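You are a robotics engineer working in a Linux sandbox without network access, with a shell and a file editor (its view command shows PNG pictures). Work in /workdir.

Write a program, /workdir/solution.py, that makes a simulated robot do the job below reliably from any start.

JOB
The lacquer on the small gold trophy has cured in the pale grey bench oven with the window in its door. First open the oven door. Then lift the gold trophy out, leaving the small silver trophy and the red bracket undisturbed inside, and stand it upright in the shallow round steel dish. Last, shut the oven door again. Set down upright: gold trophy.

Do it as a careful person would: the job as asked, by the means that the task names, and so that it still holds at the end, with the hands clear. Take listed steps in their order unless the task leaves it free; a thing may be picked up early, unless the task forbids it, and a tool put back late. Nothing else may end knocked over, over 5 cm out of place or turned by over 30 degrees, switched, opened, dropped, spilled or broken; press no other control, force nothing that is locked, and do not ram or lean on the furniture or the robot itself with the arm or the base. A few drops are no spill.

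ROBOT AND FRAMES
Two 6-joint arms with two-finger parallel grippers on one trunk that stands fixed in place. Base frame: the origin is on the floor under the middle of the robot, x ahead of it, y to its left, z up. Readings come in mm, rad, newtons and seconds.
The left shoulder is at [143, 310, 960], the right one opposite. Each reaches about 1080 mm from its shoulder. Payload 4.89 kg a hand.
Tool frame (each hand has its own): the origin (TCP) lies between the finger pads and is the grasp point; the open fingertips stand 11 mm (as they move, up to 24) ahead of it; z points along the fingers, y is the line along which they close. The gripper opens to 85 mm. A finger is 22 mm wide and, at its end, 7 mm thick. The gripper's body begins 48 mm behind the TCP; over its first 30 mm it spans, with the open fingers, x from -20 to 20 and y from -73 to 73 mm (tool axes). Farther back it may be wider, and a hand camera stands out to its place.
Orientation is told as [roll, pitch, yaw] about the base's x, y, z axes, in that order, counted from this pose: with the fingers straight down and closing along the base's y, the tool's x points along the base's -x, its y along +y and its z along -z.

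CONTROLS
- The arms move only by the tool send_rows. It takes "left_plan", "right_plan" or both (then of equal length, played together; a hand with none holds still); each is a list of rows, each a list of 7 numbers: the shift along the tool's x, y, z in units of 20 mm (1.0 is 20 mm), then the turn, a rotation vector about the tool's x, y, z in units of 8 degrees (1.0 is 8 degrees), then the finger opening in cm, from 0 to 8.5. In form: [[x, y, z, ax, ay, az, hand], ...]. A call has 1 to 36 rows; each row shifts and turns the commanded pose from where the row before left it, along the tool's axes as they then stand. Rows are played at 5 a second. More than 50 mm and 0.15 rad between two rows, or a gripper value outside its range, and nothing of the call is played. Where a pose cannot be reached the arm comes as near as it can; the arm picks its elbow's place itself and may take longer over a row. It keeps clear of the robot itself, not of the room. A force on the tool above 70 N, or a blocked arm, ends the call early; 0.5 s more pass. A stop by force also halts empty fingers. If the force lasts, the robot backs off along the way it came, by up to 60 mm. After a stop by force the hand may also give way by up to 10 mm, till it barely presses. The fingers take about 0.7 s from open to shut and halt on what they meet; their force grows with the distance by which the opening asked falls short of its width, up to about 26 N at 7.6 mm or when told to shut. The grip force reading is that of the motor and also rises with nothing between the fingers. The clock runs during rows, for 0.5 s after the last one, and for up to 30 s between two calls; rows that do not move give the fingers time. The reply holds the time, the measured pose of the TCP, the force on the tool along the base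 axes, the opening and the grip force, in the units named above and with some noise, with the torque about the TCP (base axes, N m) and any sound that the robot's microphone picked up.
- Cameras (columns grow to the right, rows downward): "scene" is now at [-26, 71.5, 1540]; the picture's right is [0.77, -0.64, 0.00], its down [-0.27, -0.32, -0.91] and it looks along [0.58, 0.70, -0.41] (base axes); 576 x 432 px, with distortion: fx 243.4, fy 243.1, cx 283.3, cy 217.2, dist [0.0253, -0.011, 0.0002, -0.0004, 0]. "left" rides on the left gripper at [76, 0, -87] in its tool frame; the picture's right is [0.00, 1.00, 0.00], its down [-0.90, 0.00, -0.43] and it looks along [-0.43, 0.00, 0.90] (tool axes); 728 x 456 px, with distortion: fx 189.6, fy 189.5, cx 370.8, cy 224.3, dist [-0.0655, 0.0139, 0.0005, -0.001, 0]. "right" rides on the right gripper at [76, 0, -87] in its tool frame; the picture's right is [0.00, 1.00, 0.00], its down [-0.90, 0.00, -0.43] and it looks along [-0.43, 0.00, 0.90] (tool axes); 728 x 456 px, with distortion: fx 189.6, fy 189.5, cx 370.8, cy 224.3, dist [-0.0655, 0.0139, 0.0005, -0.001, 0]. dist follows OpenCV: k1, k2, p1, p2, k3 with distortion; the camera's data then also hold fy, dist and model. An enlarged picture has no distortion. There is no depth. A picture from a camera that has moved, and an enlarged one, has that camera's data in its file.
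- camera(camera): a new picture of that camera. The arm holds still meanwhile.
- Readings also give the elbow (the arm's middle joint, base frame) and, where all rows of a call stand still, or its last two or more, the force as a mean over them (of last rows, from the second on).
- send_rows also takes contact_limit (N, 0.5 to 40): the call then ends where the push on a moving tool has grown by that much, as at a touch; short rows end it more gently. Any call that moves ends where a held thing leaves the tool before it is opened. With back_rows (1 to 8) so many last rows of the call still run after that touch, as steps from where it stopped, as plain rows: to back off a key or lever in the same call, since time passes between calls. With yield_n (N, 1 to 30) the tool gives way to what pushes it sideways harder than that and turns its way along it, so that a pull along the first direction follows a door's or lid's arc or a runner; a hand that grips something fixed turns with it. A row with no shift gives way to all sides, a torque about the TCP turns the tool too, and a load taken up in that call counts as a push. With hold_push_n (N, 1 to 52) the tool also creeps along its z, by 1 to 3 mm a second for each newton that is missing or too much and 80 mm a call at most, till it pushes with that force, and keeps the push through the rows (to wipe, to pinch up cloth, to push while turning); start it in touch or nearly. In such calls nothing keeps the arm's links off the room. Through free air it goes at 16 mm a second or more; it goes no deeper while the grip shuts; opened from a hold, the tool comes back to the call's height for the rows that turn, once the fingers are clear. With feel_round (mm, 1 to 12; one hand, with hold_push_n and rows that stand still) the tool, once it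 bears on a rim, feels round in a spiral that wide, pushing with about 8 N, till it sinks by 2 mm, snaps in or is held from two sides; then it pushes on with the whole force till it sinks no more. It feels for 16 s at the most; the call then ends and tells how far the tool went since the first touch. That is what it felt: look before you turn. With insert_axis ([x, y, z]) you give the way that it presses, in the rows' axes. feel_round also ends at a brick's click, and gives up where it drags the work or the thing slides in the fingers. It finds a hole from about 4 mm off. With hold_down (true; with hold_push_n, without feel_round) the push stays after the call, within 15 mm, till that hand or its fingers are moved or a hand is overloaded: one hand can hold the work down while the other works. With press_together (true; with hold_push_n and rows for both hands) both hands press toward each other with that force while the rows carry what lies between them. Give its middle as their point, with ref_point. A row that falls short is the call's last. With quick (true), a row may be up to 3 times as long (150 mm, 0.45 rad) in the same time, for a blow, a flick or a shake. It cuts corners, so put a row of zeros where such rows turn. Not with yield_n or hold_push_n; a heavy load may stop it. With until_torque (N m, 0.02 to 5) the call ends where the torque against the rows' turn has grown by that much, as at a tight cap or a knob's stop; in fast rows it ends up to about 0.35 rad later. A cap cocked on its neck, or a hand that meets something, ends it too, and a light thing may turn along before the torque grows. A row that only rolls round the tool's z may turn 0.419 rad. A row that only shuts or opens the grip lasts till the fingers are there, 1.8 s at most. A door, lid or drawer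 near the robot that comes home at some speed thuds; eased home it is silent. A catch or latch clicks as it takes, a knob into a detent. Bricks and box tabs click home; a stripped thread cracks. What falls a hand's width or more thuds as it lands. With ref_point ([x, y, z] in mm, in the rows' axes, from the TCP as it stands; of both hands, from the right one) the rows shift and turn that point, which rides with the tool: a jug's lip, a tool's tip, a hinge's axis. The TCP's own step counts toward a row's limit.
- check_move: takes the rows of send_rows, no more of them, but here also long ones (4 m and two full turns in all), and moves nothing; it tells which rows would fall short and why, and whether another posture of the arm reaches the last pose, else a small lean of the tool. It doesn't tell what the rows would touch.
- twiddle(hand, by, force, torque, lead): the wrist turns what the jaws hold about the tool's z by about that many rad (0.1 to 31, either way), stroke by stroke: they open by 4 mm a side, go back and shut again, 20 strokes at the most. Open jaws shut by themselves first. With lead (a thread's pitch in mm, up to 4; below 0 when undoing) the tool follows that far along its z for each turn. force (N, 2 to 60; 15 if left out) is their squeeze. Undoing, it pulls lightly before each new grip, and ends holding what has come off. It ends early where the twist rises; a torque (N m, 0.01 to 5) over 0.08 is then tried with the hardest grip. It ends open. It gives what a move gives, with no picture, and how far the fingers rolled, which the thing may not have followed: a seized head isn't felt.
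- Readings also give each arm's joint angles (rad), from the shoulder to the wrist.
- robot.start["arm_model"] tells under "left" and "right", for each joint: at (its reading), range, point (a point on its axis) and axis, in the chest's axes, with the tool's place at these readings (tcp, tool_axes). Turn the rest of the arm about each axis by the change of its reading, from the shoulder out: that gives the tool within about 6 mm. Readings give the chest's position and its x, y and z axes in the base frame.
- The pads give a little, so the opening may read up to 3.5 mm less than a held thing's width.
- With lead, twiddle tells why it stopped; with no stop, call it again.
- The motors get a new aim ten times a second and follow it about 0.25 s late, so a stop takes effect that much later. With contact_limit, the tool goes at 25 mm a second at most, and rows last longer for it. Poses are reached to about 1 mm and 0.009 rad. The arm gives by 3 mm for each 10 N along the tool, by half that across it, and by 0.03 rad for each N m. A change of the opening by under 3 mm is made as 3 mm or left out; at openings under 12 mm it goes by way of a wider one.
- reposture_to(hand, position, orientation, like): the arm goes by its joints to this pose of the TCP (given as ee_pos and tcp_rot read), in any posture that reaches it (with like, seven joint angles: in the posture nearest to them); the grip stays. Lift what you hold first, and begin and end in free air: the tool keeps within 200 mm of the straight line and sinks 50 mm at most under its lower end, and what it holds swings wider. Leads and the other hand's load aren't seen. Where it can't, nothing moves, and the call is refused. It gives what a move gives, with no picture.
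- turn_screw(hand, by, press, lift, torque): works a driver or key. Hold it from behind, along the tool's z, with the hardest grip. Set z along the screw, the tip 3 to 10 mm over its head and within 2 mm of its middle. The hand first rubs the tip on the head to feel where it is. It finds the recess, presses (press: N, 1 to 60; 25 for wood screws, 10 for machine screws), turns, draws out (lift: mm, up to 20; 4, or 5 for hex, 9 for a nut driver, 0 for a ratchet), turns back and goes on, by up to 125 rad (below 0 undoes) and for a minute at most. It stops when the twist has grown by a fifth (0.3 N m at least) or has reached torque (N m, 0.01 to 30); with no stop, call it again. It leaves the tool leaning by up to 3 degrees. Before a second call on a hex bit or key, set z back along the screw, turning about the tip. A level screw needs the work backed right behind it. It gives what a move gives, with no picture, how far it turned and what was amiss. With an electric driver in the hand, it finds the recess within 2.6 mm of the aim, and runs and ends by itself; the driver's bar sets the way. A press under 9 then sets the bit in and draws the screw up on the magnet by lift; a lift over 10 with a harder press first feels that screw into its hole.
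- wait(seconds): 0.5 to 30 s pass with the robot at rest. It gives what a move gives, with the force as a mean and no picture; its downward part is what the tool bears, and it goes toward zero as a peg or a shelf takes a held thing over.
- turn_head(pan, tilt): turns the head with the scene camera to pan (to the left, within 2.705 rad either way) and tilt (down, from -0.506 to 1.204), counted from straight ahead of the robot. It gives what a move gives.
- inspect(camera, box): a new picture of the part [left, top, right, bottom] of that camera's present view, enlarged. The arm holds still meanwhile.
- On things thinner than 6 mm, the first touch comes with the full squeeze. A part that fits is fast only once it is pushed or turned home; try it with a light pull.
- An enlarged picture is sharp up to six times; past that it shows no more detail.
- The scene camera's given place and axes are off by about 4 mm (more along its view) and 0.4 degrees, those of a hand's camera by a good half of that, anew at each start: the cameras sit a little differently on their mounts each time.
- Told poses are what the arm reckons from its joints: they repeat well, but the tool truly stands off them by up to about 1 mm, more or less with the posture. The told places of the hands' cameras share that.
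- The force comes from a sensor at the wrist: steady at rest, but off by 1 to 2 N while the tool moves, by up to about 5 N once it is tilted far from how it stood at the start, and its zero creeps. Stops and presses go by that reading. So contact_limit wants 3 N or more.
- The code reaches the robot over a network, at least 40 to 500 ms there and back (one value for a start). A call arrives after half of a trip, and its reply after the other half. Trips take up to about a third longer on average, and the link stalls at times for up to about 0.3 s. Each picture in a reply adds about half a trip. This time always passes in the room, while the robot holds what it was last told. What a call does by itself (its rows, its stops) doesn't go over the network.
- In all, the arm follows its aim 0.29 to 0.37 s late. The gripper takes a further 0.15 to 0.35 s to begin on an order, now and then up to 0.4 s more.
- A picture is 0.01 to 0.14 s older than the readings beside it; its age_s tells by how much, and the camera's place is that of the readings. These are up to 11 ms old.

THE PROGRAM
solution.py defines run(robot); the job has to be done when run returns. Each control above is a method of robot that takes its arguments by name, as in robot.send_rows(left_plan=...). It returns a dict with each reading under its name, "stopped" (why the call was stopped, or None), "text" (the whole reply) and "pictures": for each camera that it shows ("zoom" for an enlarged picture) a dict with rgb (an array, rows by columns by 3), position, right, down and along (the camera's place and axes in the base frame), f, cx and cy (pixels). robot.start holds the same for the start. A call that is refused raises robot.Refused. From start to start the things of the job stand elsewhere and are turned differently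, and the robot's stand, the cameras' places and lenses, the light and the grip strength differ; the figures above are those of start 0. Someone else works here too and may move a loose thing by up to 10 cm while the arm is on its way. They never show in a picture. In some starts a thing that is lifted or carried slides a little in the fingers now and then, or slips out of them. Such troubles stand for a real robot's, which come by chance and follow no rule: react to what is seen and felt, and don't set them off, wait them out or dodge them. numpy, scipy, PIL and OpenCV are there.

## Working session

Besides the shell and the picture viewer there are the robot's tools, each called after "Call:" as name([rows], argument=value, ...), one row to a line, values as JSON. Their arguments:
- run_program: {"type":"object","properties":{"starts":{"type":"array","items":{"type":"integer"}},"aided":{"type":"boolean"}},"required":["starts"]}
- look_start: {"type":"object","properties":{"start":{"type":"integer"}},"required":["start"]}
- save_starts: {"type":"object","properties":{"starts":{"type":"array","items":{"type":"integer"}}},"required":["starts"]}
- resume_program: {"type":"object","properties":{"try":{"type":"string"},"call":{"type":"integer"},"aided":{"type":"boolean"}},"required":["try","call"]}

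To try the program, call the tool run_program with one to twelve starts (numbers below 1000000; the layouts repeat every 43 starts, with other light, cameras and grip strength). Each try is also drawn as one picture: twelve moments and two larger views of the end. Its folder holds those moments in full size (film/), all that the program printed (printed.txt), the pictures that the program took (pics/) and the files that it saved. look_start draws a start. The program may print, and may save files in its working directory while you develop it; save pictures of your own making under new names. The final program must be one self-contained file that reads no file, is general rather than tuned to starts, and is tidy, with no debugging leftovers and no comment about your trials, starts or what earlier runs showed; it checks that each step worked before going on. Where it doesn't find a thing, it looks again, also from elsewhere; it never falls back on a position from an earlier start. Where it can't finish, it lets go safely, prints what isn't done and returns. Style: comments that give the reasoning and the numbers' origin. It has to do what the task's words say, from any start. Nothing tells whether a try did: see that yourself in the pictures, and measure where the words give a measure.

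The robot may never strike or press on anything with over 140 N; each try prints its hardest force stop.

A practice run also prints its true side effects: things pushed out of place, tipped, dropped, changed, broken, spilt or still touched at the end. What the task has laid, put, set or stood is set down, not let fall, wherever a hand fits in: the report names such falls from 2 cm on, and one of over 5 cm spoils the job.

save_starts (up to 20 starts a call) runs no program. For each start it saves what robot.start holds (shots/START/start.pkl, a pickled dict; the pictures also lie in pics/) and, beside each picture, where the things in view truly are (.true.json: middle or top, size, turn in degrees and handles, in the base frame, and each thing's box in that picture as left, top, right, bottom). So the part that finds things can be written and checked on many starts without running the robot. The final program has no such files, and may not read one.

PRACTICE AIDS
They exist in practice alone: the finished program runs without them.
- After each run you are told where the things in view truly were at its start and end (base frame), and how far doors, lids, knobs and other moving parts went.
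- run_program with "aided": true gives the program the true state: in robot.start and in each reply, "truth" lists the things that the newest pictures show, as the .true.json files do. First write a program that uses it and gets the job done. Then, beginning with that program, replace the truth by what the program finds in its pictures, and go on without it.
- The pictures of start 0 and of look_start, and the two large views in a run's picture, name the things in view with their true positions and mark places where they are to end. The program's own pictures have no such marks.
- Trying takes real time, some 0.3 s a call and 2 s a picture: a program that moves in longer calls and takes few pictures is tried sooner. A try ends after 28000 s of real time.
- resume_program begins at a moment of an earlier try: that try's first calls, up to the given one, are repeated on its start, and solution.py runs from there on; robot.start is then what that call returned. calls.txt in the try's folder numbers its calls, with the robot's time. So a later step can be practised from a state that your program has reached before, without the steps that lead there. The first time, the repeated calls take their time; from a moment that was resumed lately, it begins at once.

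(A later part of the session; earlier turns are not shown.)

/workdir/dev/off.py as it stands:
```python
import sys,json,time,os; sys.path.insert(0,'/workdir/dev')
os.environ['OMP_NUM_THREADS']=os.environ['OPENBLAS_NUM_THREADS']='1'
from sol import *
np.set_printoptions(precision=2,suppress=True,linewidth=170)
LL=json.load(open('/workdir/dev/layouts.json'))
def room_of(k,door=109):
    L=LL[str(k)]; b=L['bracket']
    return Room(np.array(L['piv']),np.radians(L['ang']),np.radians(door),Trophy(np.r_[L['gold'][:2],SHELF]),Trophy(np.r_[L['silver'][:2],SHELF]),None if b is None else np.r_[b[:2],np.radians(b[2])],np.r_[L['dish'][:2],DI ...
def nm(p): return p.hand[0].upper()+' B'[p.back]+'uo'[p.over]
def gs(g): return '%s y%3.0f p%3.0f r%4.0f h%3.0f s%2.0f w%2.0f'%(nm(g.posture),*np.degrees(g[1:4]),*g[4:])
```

View /workdir/runs/039_start35/film.png

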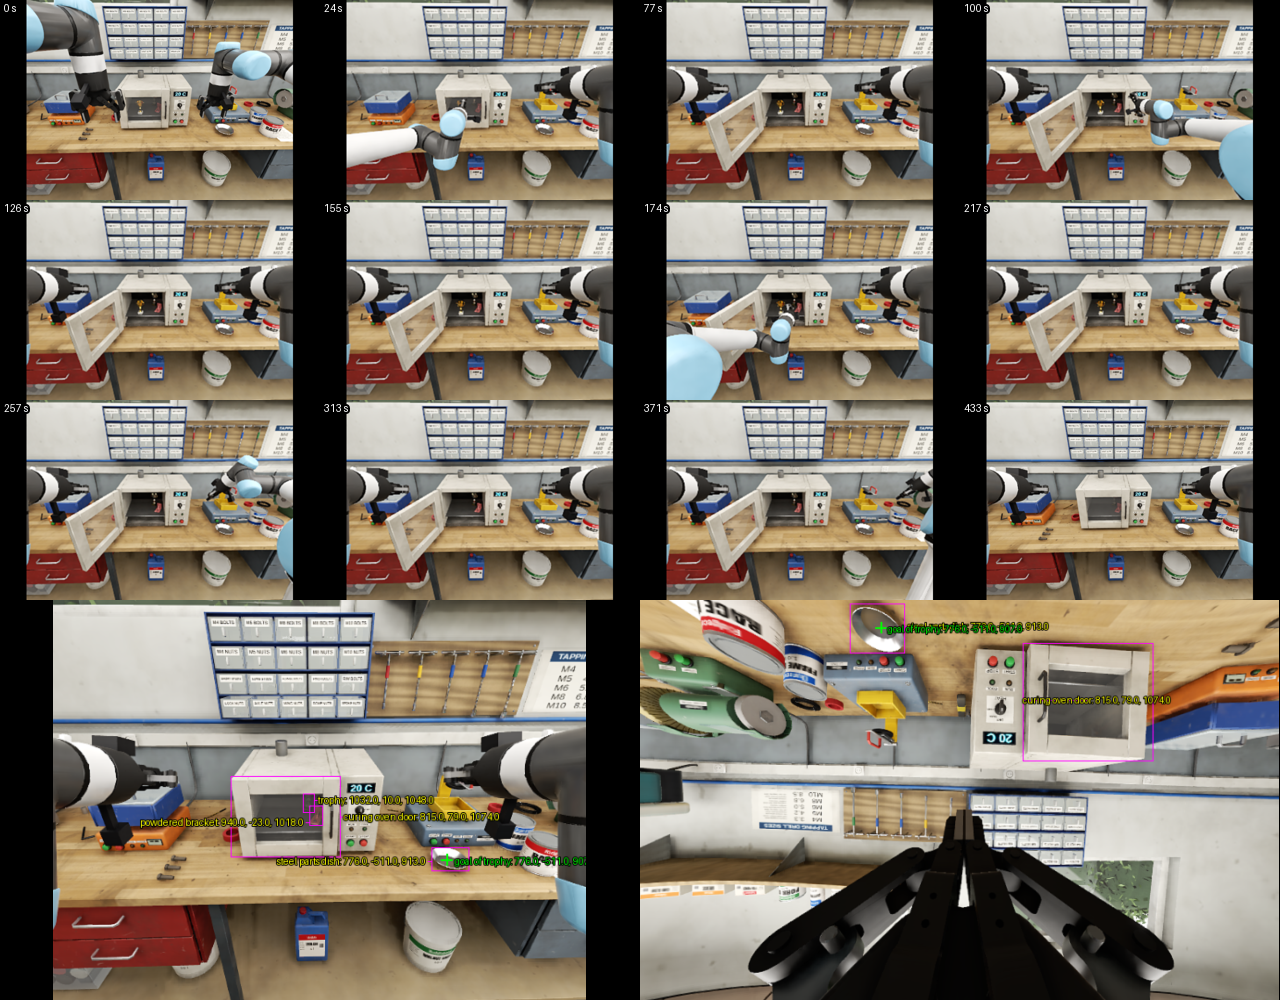

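View /workdir/runs/039_start41/film.png

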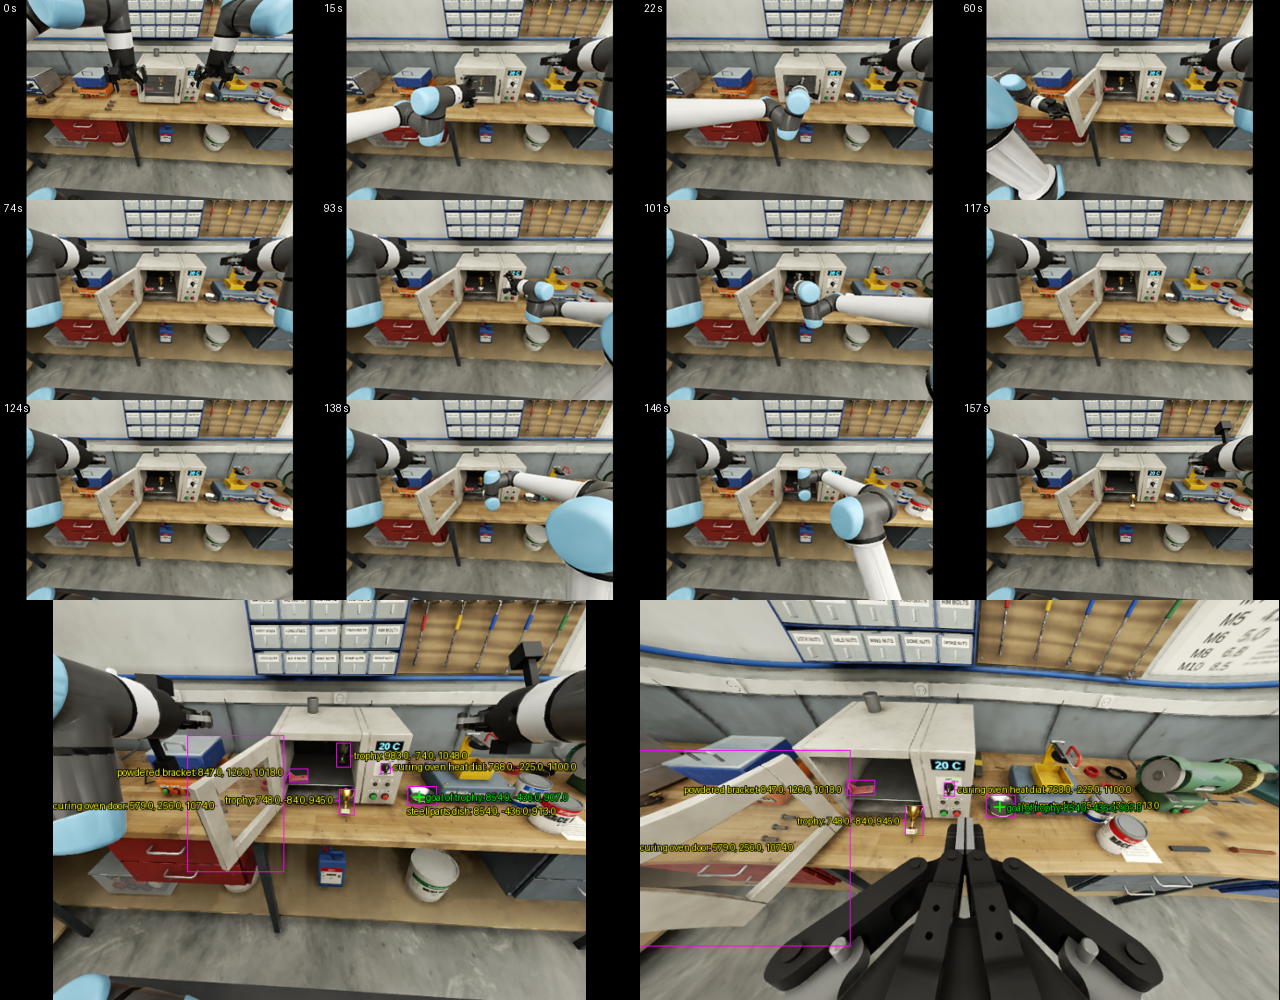

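View /workdir/runs/039_start36/film.png

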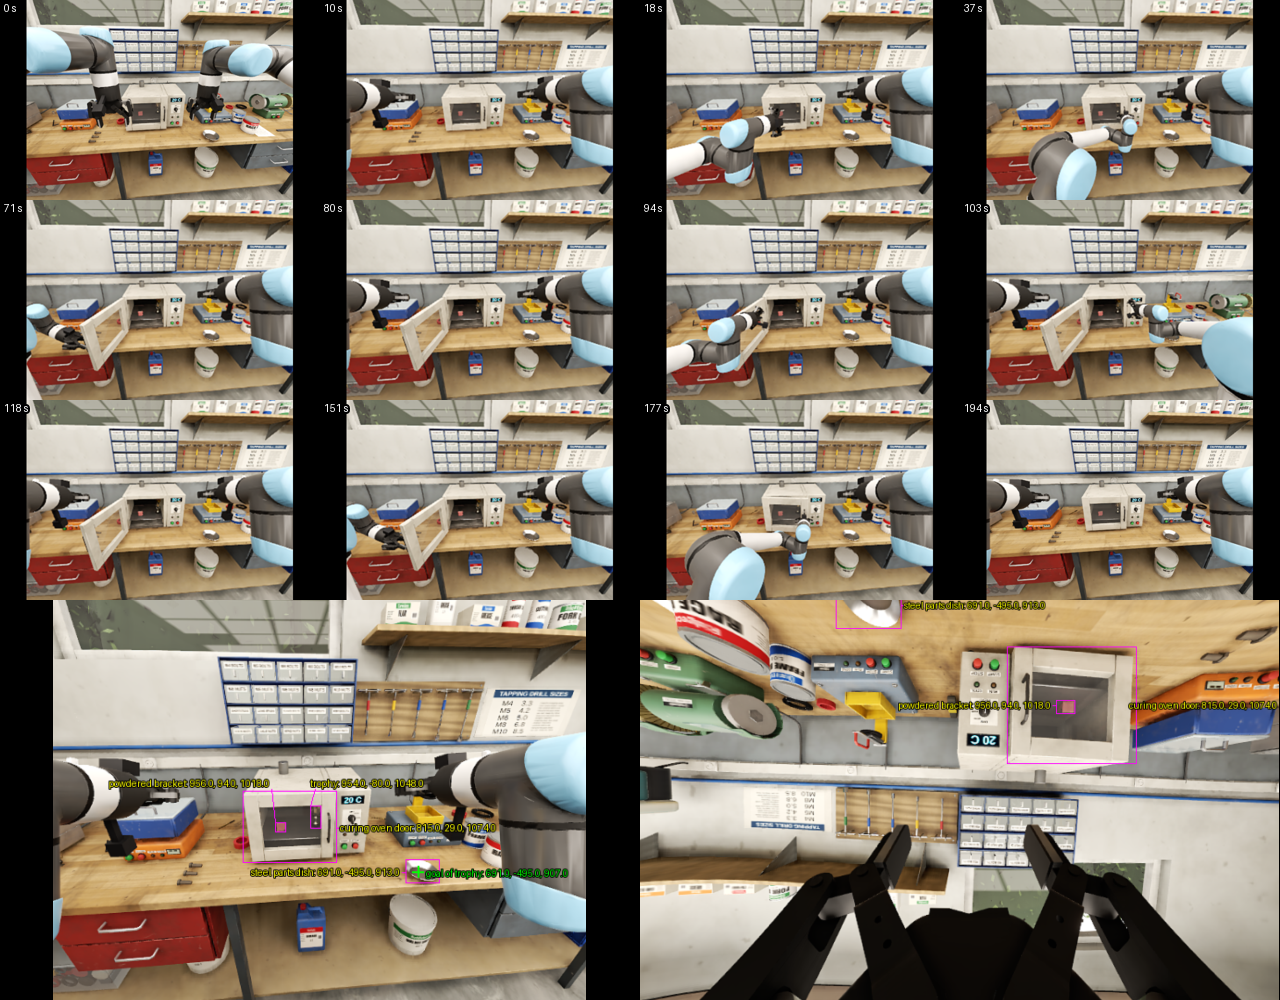

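```bash
cd /workdir; cat dev/logged.py; cat dev/lg.sh; cat dev/t5.py; echo; tail -n +36 runs/039_start41/calls.txt | tr '\n' ';'; echo; echo; tail -n +36 runs/039_start35/calls.txt | tr '\n' ';'
```

```text
# ---- development only: logging
import time as _time, json as _json, pickle as _pickle, traceback as _tb
np.set_printoptions(precision=1,suppress=True,linewidth=170)
_LOG=open('log.txt','w')
def log(*a): print(*a,file=_LOG,flush=True)
def _nm(p): return p.hand[0].upper()+' B'[p.back]+'uo'[p.over]
def _gs(g): return '%s y%3.0f p%3.0f r%4.0f h%3.0f s%2.0f w%2.0f'%(_nm(g.posture),*np.degrees(g[1:4]),*g[4:7])
def _ts(t): return 'None' if t is None else '%s%s'%(t.foot,'' if t.stands else ' ax[%.2f %.2f %.2f]'%tuple(t.axis))
_N=[0]; _TRUTH={}; _META=[]; _JOB=[]; _PICS=[0]
_call=Body.call
def _truth(r):
    tr=[t for t in r.get('truth',[]) if t['name']=='trophy']
    for t in r.get('truth',[]):
        if t['name']!='trophy': _TRUTH[t['name']]=t
    if len(tr)==2: _TRUTH['gold'],_TRUTH['silver']=tr
    elif len(tr)==1 and 'silver' in _TRUTH:
        _TRUTH['silver' if np.linalg.norm(np.subtract(tr[0]['centre'],_TRUTH['silver']['centre']))<20 else 'gold']=tr[0]
def _tt(name):
    return _JOB[0].room.to_oven(_TRUTH[name]['centre']) if name in _TRUTH and 'centre' in _TRUTH[name] else ''
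def call(self,control,**a):
    try: r=_call(self,control,**a)
    except Trouble as e:
        _N[0]+=1; log('  #%d REFUSED'%_N[0],e); raise
    _N[0]+=1; _truth(r)
    ex=[l for l in r['text'].split('\n') if not l.startswith(('left_','right_','chest','head','clock','stopped','stops so')) and 'joints allow' not in l]
    h='left' if 'left_plan' in a or a.get('hand')=='left' else 'right'
    if control in('send_rows','reposture_to'):
        log('  #%d %.0fs %s %s n%d %s'%(_N[0],r['clock'],h[0],control[:4],len(a.get(h+'_plan',[])),'cl%d'%a['contact_limit'] if 'contact_limit' in a else ''),_JOB[0].room.to_oven(r[h+'_ee_pos']),'F',r[h+'_force'],'w',r[h+'_gripper_width'],('STOP '+r['stopped'][:150]) if r['stopped'] else '',' | '.join(ex)[:220])
    if control=='wait': log('  #%d wait'%_N[0],r['left_force'],r['right_force'])
    if control=='inspect':
        j=_JOB[0]; p=r['pictures']['zoom']
        _META.append(dict(n=_N[0],camera=a['camera'],tag=list(_STACK),door=j.room.door,joints={h:x.joints() for h,x in j.arms.items()},width={h:x.width() for h,x in j.arms.items()},tool={h:x.measured() for h,x in j.arms.items()},
            truth=dict(_TRUTH),origin=j.room.origin,yaw=j.room.yaw,mounts=copy.deepcopy(j.mounts),
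            room={k:(tuple(v) if isinstance(v,tuple) else v) for k,v in vars(j.room).items()},hold={h:x.hold and (tuple(x.hold[0]),*x.hold[1:]) for h,x in j.arms.items()}))
        _pickle.dump(_META,open('meta.pkl','wb')); log('  #%d look'%_N[0],a['camera'],a['box'])
    return r
Body.call=call
_STACK=[]
def _trace(name,after=None):
    f=getattr(Job,name)
    def g(self,*a,**k):
        log('>'*(len(_STACK)+1),name); _STACK.append(name); t=_time.process_time()
        try: r=f(self,*a,**k)
        except Trouble as e:
            log('<'*len(_STACK),name,'TROUBLE',e); raise
        finally: _STACK.pop()
        if after: log('<'*(len(_STACK)+1),name,'cpu %.0fs'%(_time.process_time()-t),*after(self,r,*a))
        return r
    setattr(Job,name,g)
_init=Job.__init__
def _i(self,robot):
    _JOB.append(self); _truth(robot.start); _init(self,robot)
Job.__init__=_i
_oven=lambda s,r,*a:(s.room.origin,'%.2f'%np.degrees(s.room.yaw))
_gold=lambda s,r,*a:(r,'gold',_ts(s.room.gold),'true mid',_tt('gold'))
_dish=lambda s,r,*a:(r,'dish',s.room.dish,[_tt(k) for k in _TRUTH if 'dish' in k])
_door=lambda s,r,*a:('door %.1f'%np.degrees(s.room.door),'clicks',s.body.clicks)
for _n,_a in dict(find_oven=_oven,study_oven=_oven,swing_door=_door,look_at_door=_door,
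    survey=lambda s,r:(*_gold(s,r),'silver',_ts(s.room.silver),_tt('silver'),'bracket',s.room.bracket),
    search_bench=_gold,find_dish=_dish,follow_dish=_dish,check_gold=_gold,check_stood=_gold,release=_gold,
    check_hold=lambda s,r,arm,*a:(_gs(arm.hold),'held',_ts(s.held(arm)),'mid',s.held(arm).middle,'true',_tt('gold')),
    lower=lambda s,r,*a:(r,),check_others=None,pick_up=None,carry=None,put_down=None,put_aside=None).items():
    if hasattr(Job,_n): _trace(_n,_a)
def _wrap(name,show):
    f=globals()[name]
    def g(*a,**k):
        t=_time.process_time(); r=f(*a,**k); log('   ',name,*show(r,*a,**k),'%.1fs'%(_time.process_time()-t)); return r
    globals()[name]=g
def _shp(p,gaps,start,goal,*a):
    e=gaps(np.array([start,goal])); return ('ends',e.min(1),e.argmin(1),None if p is None else 'n%d room %.1f'%(len(p),gaps(respace(p,3.)).min()))
_wrap('find_path',_shp)
_wrap('fit_oven',lambda r,*a:('%.2f'%r,))
_wrap('fit_trophy',lambda r,*a,**k:(_ts(r[0]),'plain %.2f'%r[1]))
_wrap('fit_hold',lambda r,*a:(_gs(r[0]),'plain %.2f'%r[1]))
_wrap('spot_gold',lambda r,*a:(_ts(r[0]),'plain %.2f'%r[1]))
_wrap('spot_door',lambda r,*a:(r and np.degrees(r),))
_wrap('spot_dish',lambda r,*a:(r,))
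_wrap('spot_oven',lambda r,*a:(r,))
_opts=grasp_options
def grasp_options(*a):
    for p in _opts(*a):
        log('OPTION',_gs(p[0])); yield p
_wrap('plan_fetch',lambda r,*a:('PLAN',r and _gs(r.grasp),r and _ts(r.place)))
_run=run
def run(robot):
    try: _run(robot)
    except Exception:
        log(_tb.format_exc()); raise
    finally: log('END cpu %.0f s, %d calls'%(_time.process_time(),_N[0]))
#!/bin/bash
# brief log of runs
for d in "$@"; do echo "== $d"; grep -e CHAOS -e STOP -e PLAN -e TROUBLE -e REFUSED -e "out of reach" -e "^<* survey" -e "^<* search_bench" -e "^<* swing_door" -e "^<* lower" -e "^<* check_stood" -e ^END -e Error -e "find_path.*None" $d/log.txt | sed 's/stopped in row \([0-9]*\) ([a-z]* hand): the force on the tool changed.*/touch row \1/' | uniq | cut -c1-200; done
from off import *
import sol
def report(room,p):
    g=p.grasp; ci=room.clearance(g.posture,respace(p.way_in,3.),g.opening); W=respace(p.way_out,3.)
    co=replace(room,gold=None).clearance(g.posture,W,GRIP_WIDTH,load_of(g)).min()
    feet=room.to_oven(W[:,:3]+tool_axes(g.posture,W)@in_hand(g)[0][0]); out=feet[feet[:,0]<10]
    near=feet[np.hypot(*(feet[:,:2]-room.dish[:2]).T)<62]
    return 'dishz %.0f '%(near[:,2].max() if len(near) else 0)+'%s end %.1f in %.1f out %.1f %s len %d xmin %.0f zmean %.0f zmax %.0f'%(gs(g),ci[-1],ci.min(),co,'dish' if p.place.foot is room.dish else (p.place.foot,p.place.axis),3*len(W),feet[:,0].min(),out[:,2].mean() if len(out) else 0,feet[:,2].max())
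if __name__=='__main__':
  for k in map(int,sys.argv[1:]):
    room=room_of(k,64 if k==0 else 109); room.parked={h:home_joints(Posture(h,False,False)) for h in SIDE}
    t0=time.time(); p=plan_fetch(room)
    print(k,'NO' if p is None else report(room,p),'%.0fs'%(time.time()-t0),flush=True)

36 105.2 s inspect;37 108.9 s inspect;38 116.8 s reposture_to;39 118.6 s reposture_to;40 120.3 s reposture_to;41 122.0 s reposture_to;42 123.6 s reposture_to;43 125.3 s reposture_to;44 127.0 s reposture_to;45 128.4 s reposture_to;46 129.8 s reposture_to;47 131.1 s send_rows;48 135.2 s send_rows;49 135.2 s inspect;50 135.3 s inspect;51 138.0 s send_rows;52 138.1 s inspect;53 140.4 s send_rows;54 140.4 s inspect;55 142.8 s send_rows;56 144.9 s send_rows;57 146.4 s send_rows;58 151.1 s send_rows;59 152.4 s send_rows;60 156.5 s send_rows;61 157.4 s reposture_to;62 157.4 s inspect;

36 114.0 s inspect;37 118.0 s inspect;38 125.7 s send_rows;39 130.5 s send_rows;40 130.8 s inspect;41 131.3 s inspect;42 134.3 s send_rows;43 134.6 s inspect;44 137.2 s send_rows;45 137.5 s inspect;46 140.4 s send_rows;47 143.2 s send_rows;48 145.6 s send_rows;49 148.7 s send_rows;50 150.2 s send_rows;51 155.5 s send_rows;52 156.6 s reposture_to;53 156.9 s inspect;54 161.1 s send_rows;55 161.4 s inspect;56 164.7 s send_rows;57 165.0 s inspect;58 174.0 s send_rows;59 174.3 s inspect;60 174.7 s inspect;61 181.9 s send_rows;62 182.2 s inspect;63 182.7 s inspect;64 186.3 s send_rows;65 190.5 s send_rows;66 190.8 s inspect;67 191.2 s inspect;68 198.6 s send_rows;69 198.9 s inspect;70 199.4 s inspect;71 204.4 s send_rows;72 204.7 s inspect;73 208.6 s inspect;74 216.9 s send_rows;75 221.5 s send_rows;76 221.8 s inspect;77 222.2 s inspect;78 225.3 s send_rows;79 225.6 s inspect;80 228.3 s send_rows;81 228.6 s inspect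;82 231.5 s send_rows;83 233.6 s send_rows;84 235.4 s send_rows;85 242.1 s send_rows;86 243.6 s send_rows;87 247.9 s send_rows;88 249.1 s reposture_to;89 249.4 s inspect;90 253.4 s send_rows;91 253.7 s inspect;92 257.1 s send_rows;93 257.4 s inspect;94 263.9 s send_rows;95 268.4 s send_rows;96 268.7 s inspect;97 269.1 s inspect;98 277.1 s send_rows;99 277.4 s inspect;100 277.8 s inspect;101 281.7 s send_rows;102 285.9 s send_rows;103 286.2 s inspect;104 286.6 s inspect;105 294.1 s send_rows;106 294.4 s inspect;107 294.8 s inspect;108 299.8 s send_rows;109 300.1 s inspect;110 307.9 s send_rows;111 308.2 s inspect;112 308.6 s inspect;113 312.9 s send_rows;114 317.4 s send_rows;115 317.7 s inspect;116 318.1 s inspect;117 320.5 s send_rows;118 320.8 s inspect;119 321.2 s inspect;120 326.2 s send_rows;121 326.5 s inspect;122 332.3 s inspect;123 336.6 s send_rows;124 336.8 s inspect;125 340.3 s send_rows;126 340.6 s inspect;127 347.8 s send_rows;128 348.1 s inspect;129 352.2 s send_rows;130 352.5 s inspect;131 355.9 s send_rows;132 356.1 s inspect;133 362.3 s send_rows;134 362.6 s inspect;135 367.3 s send_rows;136 367.5 s inspect;137 370.7 s send_rows;138 371.0 s inspect;139 380.4 s send_rows;140 381.9 s send_rows;141 390.8 s send_rows;142 392.9 s send_rows;143 417.0 s send_rows;144 418.9 s send_rows;145 421.4 s send_rows;146 423.9 s send_rows;147 432.7 s send_rows;148 433.0 s inspect;
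```

```bash
cd /workdir; cat dev/src/4_sight.py
```

```text
# ---------------------------------------------------------------------------
# Pictures.  A thing is found by laying its known shape over the pictures and
# asking where its edges and colours fit.  Only differences between the
# logarithms of colours are used, so light and colour cast matter little.
# ---------------------------------------------------------------------------

class Camera:
    """A camera as it is told: its place, its axes (right, down, along) and its lens."""

    def __init__(self, picture):
        self.position = np.array(picture["position"], float)
        self.axes = np.c_[picture["right"], picture["down"], picture["along"]]
        self.focal = np.array([picture["f"], picture.get("fy", picture["f"])])
        self.centre = np.array([picture["cx"], picture["cy"]])
        self.size = np.array(picture["rgb"].shape[1::-1])
        self.bend = picture.get("dist", (0, 0))[:2]

    def pixels(self, points):
        local = (points - self.position) @ self.axes
        flat = np.clip(local[:, :2] / np.maximum(local[:, 2:], 1), -2.2, 2.2)
        square = np.minimum((flat ** 2).sum(1, keepdims=True), 4)
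        return self.centre + self.focal * flat * (1 + self.bend[0] * square + self.bend[1] * square ** 2)

    def shows(self, points):
        return (np.abs(self.pixels(points) / self.size - 0.5) < 0.5).all()

    def box_round(self, points):
        """The part of the picture that shows these points, as [left, top, right, bottom]."""
        pixels = self.pixels(points)
        low, high = np.clip([pixels.min(0), pixels.max(0)], 0, self.size)
        span = self.size * np.clip(((high - low) / self.size).max(), 1 / 6, 1)  # sharp up to six times
        corner = np.clip((low + high - span) / 2, 0, self.size - span)
        return [int(value) for value in (*corner, *(corner + span))]


class View:
    """An enlarged picture, asked about points of the oven's frame.

    mount: how far the camera truly sits off its told place (shift, then turn, in
    its own axes).  It and the room are shared, and get better as pictures come in.
    """
    CELL = 6  # pixels to a cell of the map of what is hidden

    def __init__(self, name, picture, mount, room):
        self.name, self.told, self.mount, self.room = name, Camera(picture), mount, room
        self.door = room.door
        self.rgb = cv2.GaussianBlur(picture["rgb"].astype(np.float32), (0, 0), 0.8)
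        cells = np.dstack(np.meshgrid(*(np.arange(self.CELL / 2, n + self.CELL, self.CELL) for n in self.told.size)))
        self.rays = unit(np.dstack([(cells - self.told.centre) / self.told.focal, np.ones(cells.shape[:2])]))
        self.free = np.full(cells.shape[:2], np.inf)  # how far one can see along each ray

    @property
    def eye(self):
        return self.room.to_oven(self.told.position + self.told.axes @ self.mount[:3])

    @property
    def axes(self):
        return turn_z(-self.room.yaw) @ self.told.axes @ Rotation.from_rotvec(self.mount[3:]).as_matrix()

    def behind(self, screens):
        """The same view with these balls in the way."""
        view = copy.copy(self)
        view.free = self.free.copy()
        for centre, radius in zip((screens[:, :3] - self.eye) @ self.axes, screens[:, 3]):
            if np.linalg.norm(centre) > radius + 18:  # the nearer ones are the camera's own housing
                along = self.rays @ centre
                hit = (along > 0) & (centre @ centre - along ** 2 < radius ** 2)
                view.free[hit] = np.minimum(view.free[hit], along[hit])
        return view

    def mind_oven(self):
        """Let the oven and its door hide what is well behind them, though not their own edges."""
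        for frame, boxes in ((np.eye(3), CASE_BOXES), (turn_z(-self.door), DOOR_BOXES)):
            eye, rays = self.eye @ frame, self.rays @ self.axes.T @ frame + 1e-9
            for box in boxes:
                near, far = np.sort((np.array(box)[:, None, None] - eye) / rays, axis=0)
                enter, leave = near.max(-1), far.min(-1)
                self.free = np.where((0 < enter) & (enter < leave), np.minimum(self.free, enter + 35), self.free)

    def sample(self, points):
        """The colours at these points, and whether the points can be seen."""
        x, y, z = np.float32(self.axes.T) @ np.float32(points - self.eye).reshape(-1, 3).T
        (fx, fy), (cx, cy), (width, height) = np.float32([self.told.focal, self.told.centre, self.told.size])
        u = np.clip(cx + fx * x / np.maximum(z, 1e-3), 0, width - 1)
        v = np.clip(cy + fy * y / np.maximum(z, 1e-3), 0, height - 1)
        seen = (u > 1) & (u < width - 2) & (v > 1) & (v < height - 2)
        seen &= x * x + y * y + z * z < self.free[v.astype(int) // self.CELL, u.astype(int) // self.CELL] ** 2
        maps = (np.resize(part, (len(part) // 1024 + 1, 1024)) for part in (u, v))  # remap wants short rows
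        colours = cv2.remap(self.rgb, *maps, cv2.INTER_LINEAR).reshape(-1, 3)[:len(u)]
        return colours.reshape(points.shape), seen.reshape(points.shape[:-1])

    def tones(self, points):
        """As sample, in logarithms; the 15 keeps the grain of dark parts from counting."""
        colours, seen = self.sample(points)
        return np.log(colours + 15), seen


def lightness(tones):
    return tones @ np.float32([0.33, 0.34, 0.33])


def yellowness(tones):
    return tones @ np.float32([0.5, 0.5, -1])


def redness(tones):
    return tones @ np.float32([1, -1, 0])


def difference(a, b):
    """How unlike two tones are; a very strong edge counts little more than a plain one."""
    distance = np.sqrt((a - b) ** 2 @ np.float32([0.33, 0.34, 0.33]))
    return distance / (0.75 + 1.5 * distance)


def search(merit, axes, tries=4):
    """The best few places on a grid, well apart, each bettered within its cell."""
    values = grid(*axes)
    merits = np.concatenate([merit(part) for part in np.array_split(values, len(values) // 1000 + 1)])
    steps = np.array([np.ptp(axis[:2]) for axis in axes])
    found = []
    for _ in range(tries):
        best = values[merits.argmax()]
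        found.append(evolve(merit, best - steps, best + steps, 100, 3))
        merits[(np.abs(values - best) <= 2.5 * steps).all(1)] = -np.inf
    return [values for values, _ in sorted(found, key=lambda pair: -pair[1])]


def placed(points, places):
    """A shape's points for each of many places [x, y, z, turn about z]."""
    x, y, z, angle = places.T[..., None]
    c, s = np.cos(angle), np.sin(angle)
    return np.stack([x + c * points[:, 0] - s * points[:, 1], y + s * points[:, 0] + c * points[:, 1],
                     z + points[:, 2]], -1)


# -- the oven and the cameras' mounts ----------------------------------------

def rectangle(left, right, bottom, top, x, deeper, inset):
    corners = np.array([(x, left, bottom), (x, left, top), (x, right, top), (x, right, bottom)])
    sides = zip(corners, np.roll(corners, -1, 0))
    return [(a + inset * unit(b - a), b - inset * unit(b - a), deeper) for a, b in sides]


# Straight edges between pale and dark, measured in pictures to about 0.5 mm: from,
# to (the dark is on the right), and how much deeper in x the edge lies when seen
# from its dark side, which shows the window's reveal, for one.
PANEL_EDGES = rectangle(-386, -483.2, 266, 302.8, 27.3, -2, 4) + [((27.5, -385, 17.7), (27.5, -500, 17.7), 0)]
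DOOR_EDGES = rectangle(-55, -303.2, 72.5, 275.9, 0, 22.8, 18) + [((-1.4, -10, 19.5), (-1.4, -350, 19.5), 0)]
MOUTH_EDGES = [((28, -30.8, 110), (28, -30.8, 290), 2), ((25.7, -40, 301), (25.7, -320, 301), 0),
               ((28.4, -329.3, 290), (28.4, -329.3, 110), 2.3), ((49.7, -60, 91.3), (49.7, -300, 91.3), 0)]
# The same for one wide open finger and the palm, in the tool's frame; the other side is its mirror.
FINGER_EDGES = [((12, 43.4, 5), (12, 43.4, -23), 0), ((-10, 42.3, -15), (-10, 42.3, 5), 0),
                ((-7, 42.4, 10.5), (9, 42.4, 10.5), 0), ((12, 43.4, -27.1), (12, 46.9, -27.1), 0),
                ((12, 6, -49.5), (12, 13, -49.5), 0), ((12, 52, -4), (12, 52, -21), 0)]
FINGER_EDGES += [(np.multiply(b, (1, -1, 1)), np.multiply(a, (1, -1, 1)), 0) for a, b, _ in FINGER_EDGES]
BUTTONS = np.array([(15.0, -410, 60), (15, -460, 60)])  # green, red

# How far off the cameras are said to be, split over the axes.
MOUNT_ERRORS = {"scene": (2.3, 2.3, 5, 0.004, 0.004, 0.004),
                "left": (1.4, 1.4, 3.3, 0.0025, 0.0025, 0.0025), "right": (1.4, 1.4, 3.3, 0.0025, 0.0025, 0.0025)}


def edge_points(edges, eye, spacing=12):
    """Points along straight edges, each with the direction across the line of sight toward the dark."""
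    points, normals = [], []
    for start, end, deeper in edges:
        along = np.subtract(end, start)
        line = np.linspace(start, end, int(np.linalg.norm(along) / spacing) + 2)
        line[:, 0] += deeper * (np.cross(along, (-1, 0, 0)) @ (eye - start) > 0)
        points.append(line)
        normals.append(unit(np.cross(along, eye - line)))
    return np.vstack(points), np.vstack(normals)


def spot_oven(view):
    """The rough place [x, y, z, yaw] of the shut oven in the frame of the view's room, or None."""
    points, normals = (part[::3] for part in edge_points(PANEL_EDGES + DOOR_EDGES, np.array([-800, -250, 600])))

    def merit(places, gap=14):
        (paint, seen), (dark, seen_too), (buttons, lit) = (
            view.tones(placed(part, places)) for part in (points - gap * normals, points + gap * normals, BUTTONS))
        seen &= seen_too
        white = (paint * seen[..., None]).sum(1, keepdims=True) / (seen.sum(1)[:, None, None] + 1e-6)
        steps = np.clip(lightness(paint - dark), -0.3, 0.7) - 0.5 * np.abs(paint - white).max(-1)
        signals = np.clip(redness(buttons - white) * (-1, 1), -0.2, 0.6)
        return (steps * seen).mean(1) + 0.4 * (signals * lit).mean(1)

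    # Anywhere at bench height within the arms' reach, turned more or less toward the robot.
    yaws = np.arange(-1.3, 1.4, 0.2)
    rough = search(merit, [np.arange(200, 1200, 20), np.arange(-1000, 1300, 20), [BENCH_TOP], yaws])
    scope = np.array([50, 50, 0, 0.2])
    place, worth = max((evolve(lambda places: merit(places, 6), near - scope, near + scope) for near in rough[:2]),
                       key=lambda pair: pair[1])
    return place if worth > 0.33 else None  # the oven in full view is worth 0.85, clutter up to 0.25


def edge_offsets(view, points, normals, reach):
    """How far along its normal each edge from pale to dark is found, and how sure that is (0 to 1)."""
    steps = np.linspace(-reach, reach, 33)
    colours, seen = view.sample(points[:, None] + steps[:, None] * normals[:, None])
    grey = colours.mean(-1)
    drops = (grey[:, :-4] - grey[:, 4:]) / (grey.mean(1, keepdims=True) + 10) * (1 - 0.5 * (steps[2:-2] / reach) ** 2)
    best = 1 + drops[:, 1:-1].argmax(1)
    a, b, c = (drops[np.arange(len(points)), best + k] for k in (-1, 0, 1))
    between = np.clip(0.5 * (a - c) / np.minimum(a - 2 * b + c, -1e-9), -1, 1)  # the top of a parabola
    clear = seen.all(1) & (b >= np.maximum(np.maximum(a, c), 0.08))
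    return steps[best + 2] + between * (steps[1] - steps[0]), clear * np.minimum(b / 0.3, 1), seen.all(1)


def fit_oven(room, mounts, views, finger_views, reaches):
    """Better the oven's place and the cameras' mounts together, from the edges in all these views.

    finger_views: views of a hand's own open fingers, each with the tool's position
    and axes.  Returns the share of the oven's edges in view that fit in the end.
    """
    spread = np.r_[1000, 1000, 0.7, 1, np.concatenate([MOUNT_ERRORS[name] for name in mounts])]
    for reach in reaches:
        sights = []  # view, points, normals, whether they move with the oven
        for view, position, axes in finger_views:
            position, axes = room.to_oven(position), turn_z(-room.yaw) @ axes
            points, normals = edge_points(FINGER_EDGES, (view.eye - position) @ axes, 4)
            sights.append((view, position + points @ axes.T, normals @ axes.T, False))
        sights += [(view, *edge_points(PANEL_EDGES + (MOUTH_EDGES if view.door else DOOR_EDGES), view.eye), True)
                   for view in views]
        rows, offsets, weights, counted = [], [], [], []
        for view, points, normals, on_oven in sights:
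            offset, sure, seen = edge_offsets(view, points, normals, reach if on_oven else reach / 2)
            by_oven = np.c_[normals, np.cross(points, normals)[:, 2]] * on_oven
            by_mount = -np.c_[normals @ view.axes, np.cross(points - view.eye, normals) @ view.axes]
            rows.append(np.hstack([by_oven] + [by_mount * (name == view.name) for name in mounts]))
            offsets.append(offset)
            weights.append(sure / (2.0 if on_oven else 0.6) ** 2)  # the oven's edges share the arm's own error
            counted.append(seen & on_oven)
        rows, offsets, weights, counted = map(np.concatenate, (rows, offsets, weights, counted))
        now = np.r_[0, 0, room.origin[2] - BENCH_TOP, 0, np.concatenate(list(mounts.values()))]
        change = np.zeros(len(now))
        for _ in range(5):  # least squares, with less and less trust in what does not fit
            trust = weights / (1 + ((offsets - rows @ change) / (reach / 4)) ** 2)
            change = np.linalg.solve(rows.T @ (trust[:, None] * rows) + np.diag(spread ** -2.0),
                                     rows.T @ (trust * offsets) - now / spread ** 2)
        room.origin, room.yaw = room.to_base(change[:3]), room.yaw + change[3]
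        for mount, part in zip(mounts.values(), change[4:].reshape(-1, 6)):
            mount += part
    fits = (np.abs(offsets - rows @ change) < 1.5) & (weights > 0)
    return (fits & counted).sum() / max(counted.sum(), 1)


# -- the loose things ----------------------------------------------------------

def rim_outline(centres, axes, radius, angles, eye):
    """Points of circles, at angles from their far side, with outward directions across the line of sight."""
    away = (centres - eye)[:, None]
    sideways = unit(np.cross(axes[:, None], away))
    far = np.cross(sideways, axes[:, None])
    c, s = np.cos(angles)[..., None], np.sin(angles)[..., None]
    outward = c * far + s * sideways
    normals = unit(np.cross(c * sideways - s * far, away + radius * outward))
    return centres[:, None] + radius * outward, normals * np.sign(dot(normals, outward))[..., None]


def trophy_profile():
    """Radius, height and the outward normal's two parts, along a trophy's foot, stem, knob and cup."""
    corners = np.array([(13.4, 18), (4.8, 26), (3.7, 42), (8.3, 48), (3.4, 56), (14.8, 67), (21.3, 85), (23.2, 104)])
    return np.array([(*(a + (b - a) * (k + 0.5) / count), *(unit(b - a)[::-1] * (1, -1)))
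                     for a, b, count in zip(corners, corners[1:], (2, 3, 1, 1, 2, 3, 3)) for k in range(count)]).T


PROFILE = trophy_profile()
CUP = 75.0  # about where the trophy's outline has its middle
SHELF_AREA = ((55, 335), (-310, -45))
# How plainly a trophy shows: the gold one 0.3 to 0.6, the silver one about 0.2, an empty place under 0.1.
PLAIN, FAINT = 0.2, 0.1


def trophy_outline(feet, axes, eye):
    """The outline of trophies as seen from eye: points, outward directions, and which points count."""
    radius, height, outward, upward = PROFILE
    toward = eye - feet
    rise = dot(toward, axes)[:, None]
    across = toward - rise * axes
    distance = np.linalg.norm(across, axis=1, keepdims=True)
    near, sideways = (across / distance)[:, None], np.cross(axes, across / distance)[:, None]
    # The line of sight grazes a cone where its normal is square to it.
    cosine = (outward * radius - upward * (rise - height)) / (outward * distance)
    grazed = np.abs(cosine) < 0.85
    cosine = np.clip(cosine, -1, 1)[..., None]
    points, normals = [], []
    for side in (1, -1):
        radial = cosine * near + side * np.sqrt(1 - cosine ** 2) * sideways
        points.append(feet[:, None] + height[:, None] * axes[:, None] + radius[:, None] * radial)
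        normals.append(outward[:, None] * radial + upward[:, None] * axes[:, None])
    # Of the cup's rim the far side is the outline, or from below the near side.
    # From above, the foot's near side stands out against the block.
    counted = [grazed, grazed]
    for level, size, turn, shows in ((TROPHY_HEIGHT, RIM_RADIUS, np.pi * (rise < TROPHY_HEIGHT), True),
                                     (height[0] - 2, 13.4, np.pi, rise > 0.3 * distance)):
        circle = rim_outline(feet + level * axes, axes, size, turn + np.linspace(-0.9, 0.9, 4), eye)
        points, normals = points + [circle[0]], normals + [circle[1]]
        counted.append(np.broadcast_to(shows, circle[0].shape[:2]))
    return np.hstack(points), np.hstack(normals), np.hstack(counted)


def edge_fit(view, points, normals, gap):
    """For each point: how much more the picture changes across the outline than beside it.

    Also the tones just inside and outside, and whether the point is in view.
    """
    (inside, seen), (outside, seen_too), (beyond, _) = (view.tones(points + k * gap * normals) for k in (-1, 1, 3))
    return difference(inside, outside) - 0.7 * difference(outside, beyond), inside, outside, seen & seen_too


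def trophy_fit(views, feet, axes, gap, golden=True):
    """How well trophies fit, summed over the views, and how many whole views of them that makes."""
    fit = shown = 0
    axes = np.broadcast_to(axes, feet.shape)
    for view in views:
        points, normals, counted = trophy_outline(feet, axes, view.eye)
        worth, inside, outside, seen = edge_fit(view, points, normals, gap)
        if golden:
            worth = worth + 0.6 * np.clip(yellowness(inside - outside), -0.3, 0.5)
        fit, shown = fit + (worth * seen * counted).mean(1), shown + (seen * counted).mean(1)
    return fit, shown


def fit_trophy(views, trophy, shift, lean, golden=True):
    """Move a trophy by up to shift along each axis, and lean it, till it fits best.

    Returns it with how plainly it shows, which is little where it is mostly hidden.
    """
    def moved(changes):
        axes = unit(trophy.axis + changes[..., 3:]) if lean else trophy.axis
        return trophy.foot + changes[..., :3] + CUP * (trophy.axis - axes), axes

    def merit(changes, gap):  # what the pictures leave open stays as it was
        return trophy_fit(views, *moved(changes), gap, golden)[0] - 0.004 * ((changes / (scope + 1e-6)) ** 2).sum(1)

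    scope = np.r_[np.broadcast_to(shift, 3), [lean] * 3]
    rough, _ = evolve(lambda changes: merit(changes, 3.5), -scope, scope, 500, 9)
    near = np.minimum(scope, [4, 4, 4, 0.08, 0.08, 0.08])
    best, _ = evolve(lambda changes: merit(changes, 1.3), rough - near, rough + near, 200, 8)
    fit, shown = trophy_fit(views, *moved(best[None]), 1.3, golden)
    return Trophy(*moved(best)), fit[0] / max(shown[0], 0.7)


def is_gone(views, trophy, golden=True):
    """Whether the place of a trophy is mostly in view, and the trophy is not there."""
    _, (shown,) = trophy_fit(views, trophy.foot[None], trophy.axis[None], 1.3)
    return shown > 0.55 and fit_trophy(views, trophy, (8, 8, 0), 0, golden)[1] < (PLAIN if golden else FAINT)


def fit_hold(views, room, grasp, pose, swing):
    """How the trophy, taken with this grasp, now sits in a hand at pose, and how plainly that shows.

    Between the pads it can slide a little, and swing by up to swing about the line that joins them.
    """
    position, axes = room.to_oven(pose[:3]), turn_z(-room.yaw) @ tool_axes(grasp.posture, pose)

    def slid(changes):  # of pitch, roll, height and short, and sideways for the errors of arm and camera
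        return Grasp(grasp.posture, grasp.yaw, *(np.array(grasp[2:6]) + changes[..., :4]).T, grasp.opening)

    def fit(changes):
        feet, ups = in_hand(slid(changes))
        feet[:, 1] += changes[:, 4]
        return trophy_fit(views, position + feet @ axes.T, ups @ axes.T, 1.2)

    def best_near(angle):
        middle, scope, usual = np.array([(angle, 0, 0, 0, 0), (0.15, 0.05, 14, 14, 1.5), (0.05, 0.04, 4, 3, 1.5)])
        changes, worth = evolve(lambda c: fit(c)[0] - 0.006 * (((c - middle) / usual) ** 2).sum(1),
                                middle - scope, middle + scope, 500, 9)
        return changes, worth - 0.08 * (angle != 0)  # twice what fits differ by chance

    count = int(swing / 0.18)
    best, _ = max(map(best_near, 0.18 * np.arange(-count, count + 1)), key=lambda pair: pair[1])
    worth, shown = fit(best[None])
    return slid(best), worth[0] / max(shown[0], 0.7)


def hidden_by(trophy, views):
    """The same views, knowing what a trophy hides."""
    screens = np.array([(*(trophy.foot + height * trophy.axis), radius)
                        for height, radius in ((92, 27), (75, 23), (50, 13), (33, 10), (12, 24))])
    return [view.behind(screens) for view in views]


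def golden_look(views, feet, axes):
    """How much the colours speak for the gold trophy: a cup yellower than what is round it, and a white block."""
    heights, offsets = np.array([(72, 11), (84, 15), (96, 17), (84, 42), (9, 7), (9, 36)]).T[..., None]
    worth = 0
    for view in views:
        sideways = unit(np.cross(axes, view.eye - feet))[:, None]
        for side in (1, -1):
            tones, seen = view.tones(feet[:, None] + heights * axes[:, None] + side * offsets * sideways)
            yellow, white = yellowness(tones), lightness(tones) - yellowness(tones)
            cup = np.clip(yellow[:, :3] - np.maximum(yellow[:, 3:4], 0.45), 0, 0.4) * seen[:, :3]  # wood has 0.5
            block = np.clip(white[:, 4] - white[:, 5], 0, 0.6) * seen[:, 4]
            worth = worth + (cup.mean(1) + 0.25 * block) / 2
    return worth


def spot_trophy(views, room, area, level, golden=True, lying=False):
    """The best fit of a trophy that stands or lies at this level within an area, as from fit_trophy.

    It is not sought where the room has something else.
    """
    def laid(places):  # places give where the cup is, and the heading from the foot to it
        axes = leaning(places[:, 2], LYING_TILT * lying)
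        return np.c_[places[:, :2] - CUP * axes[:, :2], np.full(len(axes), level + LYING_FOOT * lying)], axes

    def merit(places):
        feet, axes = laid(places)
        taken = room.distance(room.to_base(feet + 85 * axes)[:, None])[:, 0] < 12
        fit, _ = trophy_fit(views, feet, axes, 0.6 * step, golden)
        return fit + golden * golden_look(views, feet, axes) - 9 * taken

    step = 8 if lying else 5
    headings = np.arange(0, 2 * np.pi, 0.25) if lying else [0]
    rough = np.array(search(merit, [np.arange(*area[0], step), np.arange(*area[1], step), headings], tries=8))
    return fit_trophy(views, Trophy(*(part[0] for part in laid(rough[:1]))), (6, 6, 3 * lying), 0.15 * lying, golden)


def box_edges(low, high, count):
    """Points on the twelve edges of a box, each with the edge's direction and the way out of the box."""
    middle, half = np.add(low, high) / 2, np.subtract(high, low) / 2
    found = []
    for along in np.eye(3):
        for out in grid(*[[0] if k else [-1, 1] for k in along]):
            found += [(middle + half * (out + share * along), along, out) for share in np.linspace(-0.7, 0.7, count)]
    return np.array(found).transpose(1, 0, 2)


def box_outline(edges, places, eye):
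    """Such edges for many places: their points, outward directions across the line of sight, and which are outline."""
    points, along, out = placed(edges[0], places), *(placed(part, places * [0, 0, 0, 1]) for part in edges[1:])
    toward = unit(eye - points)
    normals = unit(np.cross(along, toward))
    side = dot(normals, out)
    return points, normals * np.sign(side)[..., None], np.abs(side) > 1  # one face shows, the other does not


# The bracket is an angle plate, 80 by 40 mm and 45 mm tall.
BRACKET_EDGES = np.hstack([box_edges((-40, -20, 0), (40, 20, 5), 2), box_edges((-40, -20, 5), (-35, 20, 45), 2)])
BRACKET_BODY = np.r_[grid([-20, 0, 30], [-10, 10], [4]), grid([-37], [-10, 10], [18, 36])]


def pink(view, points):
    """How much these points have the bracket's colour (0 to 1), and whether they can be seen."""
    tones, seen = view.tones(points)
    return np.clip(4 * (redness(tones) - 0.4 * yellowness(tones) - 0.1), 0, 1), seen  # gold and wood are yellower


def bracket_is_gone(view, bracket):
    colour, seen = pink(view, placed(BRACKET_BODY, np.insert(bracket, 2, SHELF)[None]))
    return seen.mean() > 0.55 and colour[seen].mean() < 0.3


def spot_bracket(views):
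    """The bracket's [x, y, turn] on the shelf, or None."""
    def filled(places):
        return np.mean([np.multiply(*pink(view, placed(BRACKET_BODY, places))).mean(1) for view in views], axis=0)

    def outlined(places, gap):
        worth = 0.5 * filled(places)
        for view in views:
            points, normals, counted = box_outline(BRACKET_EDGES, places, view.eye)
            (inside, seen), (outside, seen_too) = (pink(view, points + k * gap * normals) for k in (-1, 1))
            worth = worth + 2 * ((inside - outside) * (seen & seen_too & counted)).mean(1) / len(views)
        return worth

    anywhere = [np.arange(*SHELF_AREA[0], 12), np.arange(*SHELF_AREA[1], 12), [SHELF], np.arange(0, 6.3, 0.4)]
    place = search(filled, anywhere)[0]
    near = [np.arange(-42, 43, 7) + place[0], np.arange(-42, 43, 7) + place[1], [SHELF], np.arange(0, 6.3, 0.25)]
    place, scope = search(lambda places: outlined(places, 4), near)[0], np.array([6, 6, 0, 0.15])
    place, worth = evolve(lambda places: outlined(places, 1.5), place - scope, place + scope, 150, 5)
    return place[[0, 1, 3]] if worth > 0.3 else None  # it is worth 0.6 to 1


def spot_gold(views, room, area, level):
    """As spot_trophy for the gold one, standing or lying; its plainness is 0 where the colours are not right."""
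    found = []
    for lying in (False, True):
        gold, plainness = spot_trophy(views, room, area, level, lying=lying)
        feet, axes = gold.foot[None], gold.axis[None]
        golden = golden_look(views, feet, axes)[0] / max(trophy_fit(views, feet, axes, 1.3)[1][0], 0.7)
        found.append((gold, plainness * (golden > 0.2)))  # the gold trophy has 0.5, the silver one up to 0.1
    return max(found, key=lambda pair: pair[1])


def spot_shelf(views, room):
    """The gold trophy, the silver one and the bracket on the shelf; None for any that does not show."""
    clear = replace(room, gold=None, silver=None, bracket=None)
    gold, plainness = spot_gold(views, clear, SHELF_AREA, SHELF)
    if plainness > FAINT:
        clear.gold = gold
    rest = hidden_by(gold, views) if clear.gold else views
    silver, plainness = spot_trophy(rest, clear, SHELF_AREA, SHELF, golden=False)
    if plainness < FAINT:
        return clear.gold, None, None
    if clear.gold:
        clear.gold, _ = fit_trophy(hidden_by(silver, views), gold, (5, 5, 0), 0.1 * (not gold.stands))
    return clear.gold, silver, spot_bracket(hidden_by(silver, rest))


DOOR_PARTS = [((0, -55, 19), (23, -2, 330)), ((0, -358, 19), (23, -303, 330)), ((0, -303, 19), (23, -55, 72.5)),
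              ((0, -303, 276), (23, -55, 330)), ((-39, -334, 135), (-31, -326, 230))]  # stiles, rails, handle


def spot_door(view):
    """The door's angle to about 0.02, by the outline of its frame and its handle; None if it is mostly hidden."""
    edges = np.hstack([box_edges(*box, 5) for box in DOOR_PARTS])
    angles = np.arange(0, DOOR_STOP, 0.003)
    points, normals, counted = box_outline(edges, np.c_[np.zeros((len(angles), 3)), -angles], view.eye)
    fit, _, _, seen = edge_fit(view, points, normals, 2.5)
    worth = (fit * (seen & counted)).sum(1) / counted.sum(1)
    return angles[worth.argmax()] if worth.max() > 0.11 else None  # in full view it is worth 0.15, clutter 0.08


def spot_dish(views, area):
    """The middle of the dish's floor within an area, or None.  Its rim parts grey steel from yellow wood."""
    def fit(places, gap):
        centres, total, shown = np.c_[places, np.full(len(places), DISH_HEIGHT - 1)], 0, 0
        for view in views:
            rim = rim_outline(centres, UP[None], DISH_RADIUS, np.arange(0, 6.2, 0.26), view.eye)
            worth, inside, outside, seen = edge_fit(view, *rim, gap)
            total = total + ((worth + np.clip(yellowness(outside - inside), -0.2, 0.3)) * seen).mean(1)
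            shown = shown + seen.mean(1)
        return total / np.maximum(shown, 0.8)

    rough = search(lambda places: fit(places, 6), [np.arange(*area[0], 8), np.arange(*area[1], 8)])
    found = [evolve(lambda places: fit(places, 2.5), near - 7, near + 7, 60, 4) for near in rough]
    place, worth = max(found, key=lambda pair: pair[1])
    return np.r_[place, DISH_FLOOR] if worth > 0.33 else None  # it is worth 0.45 to 0.6, other things up to 0.27
```

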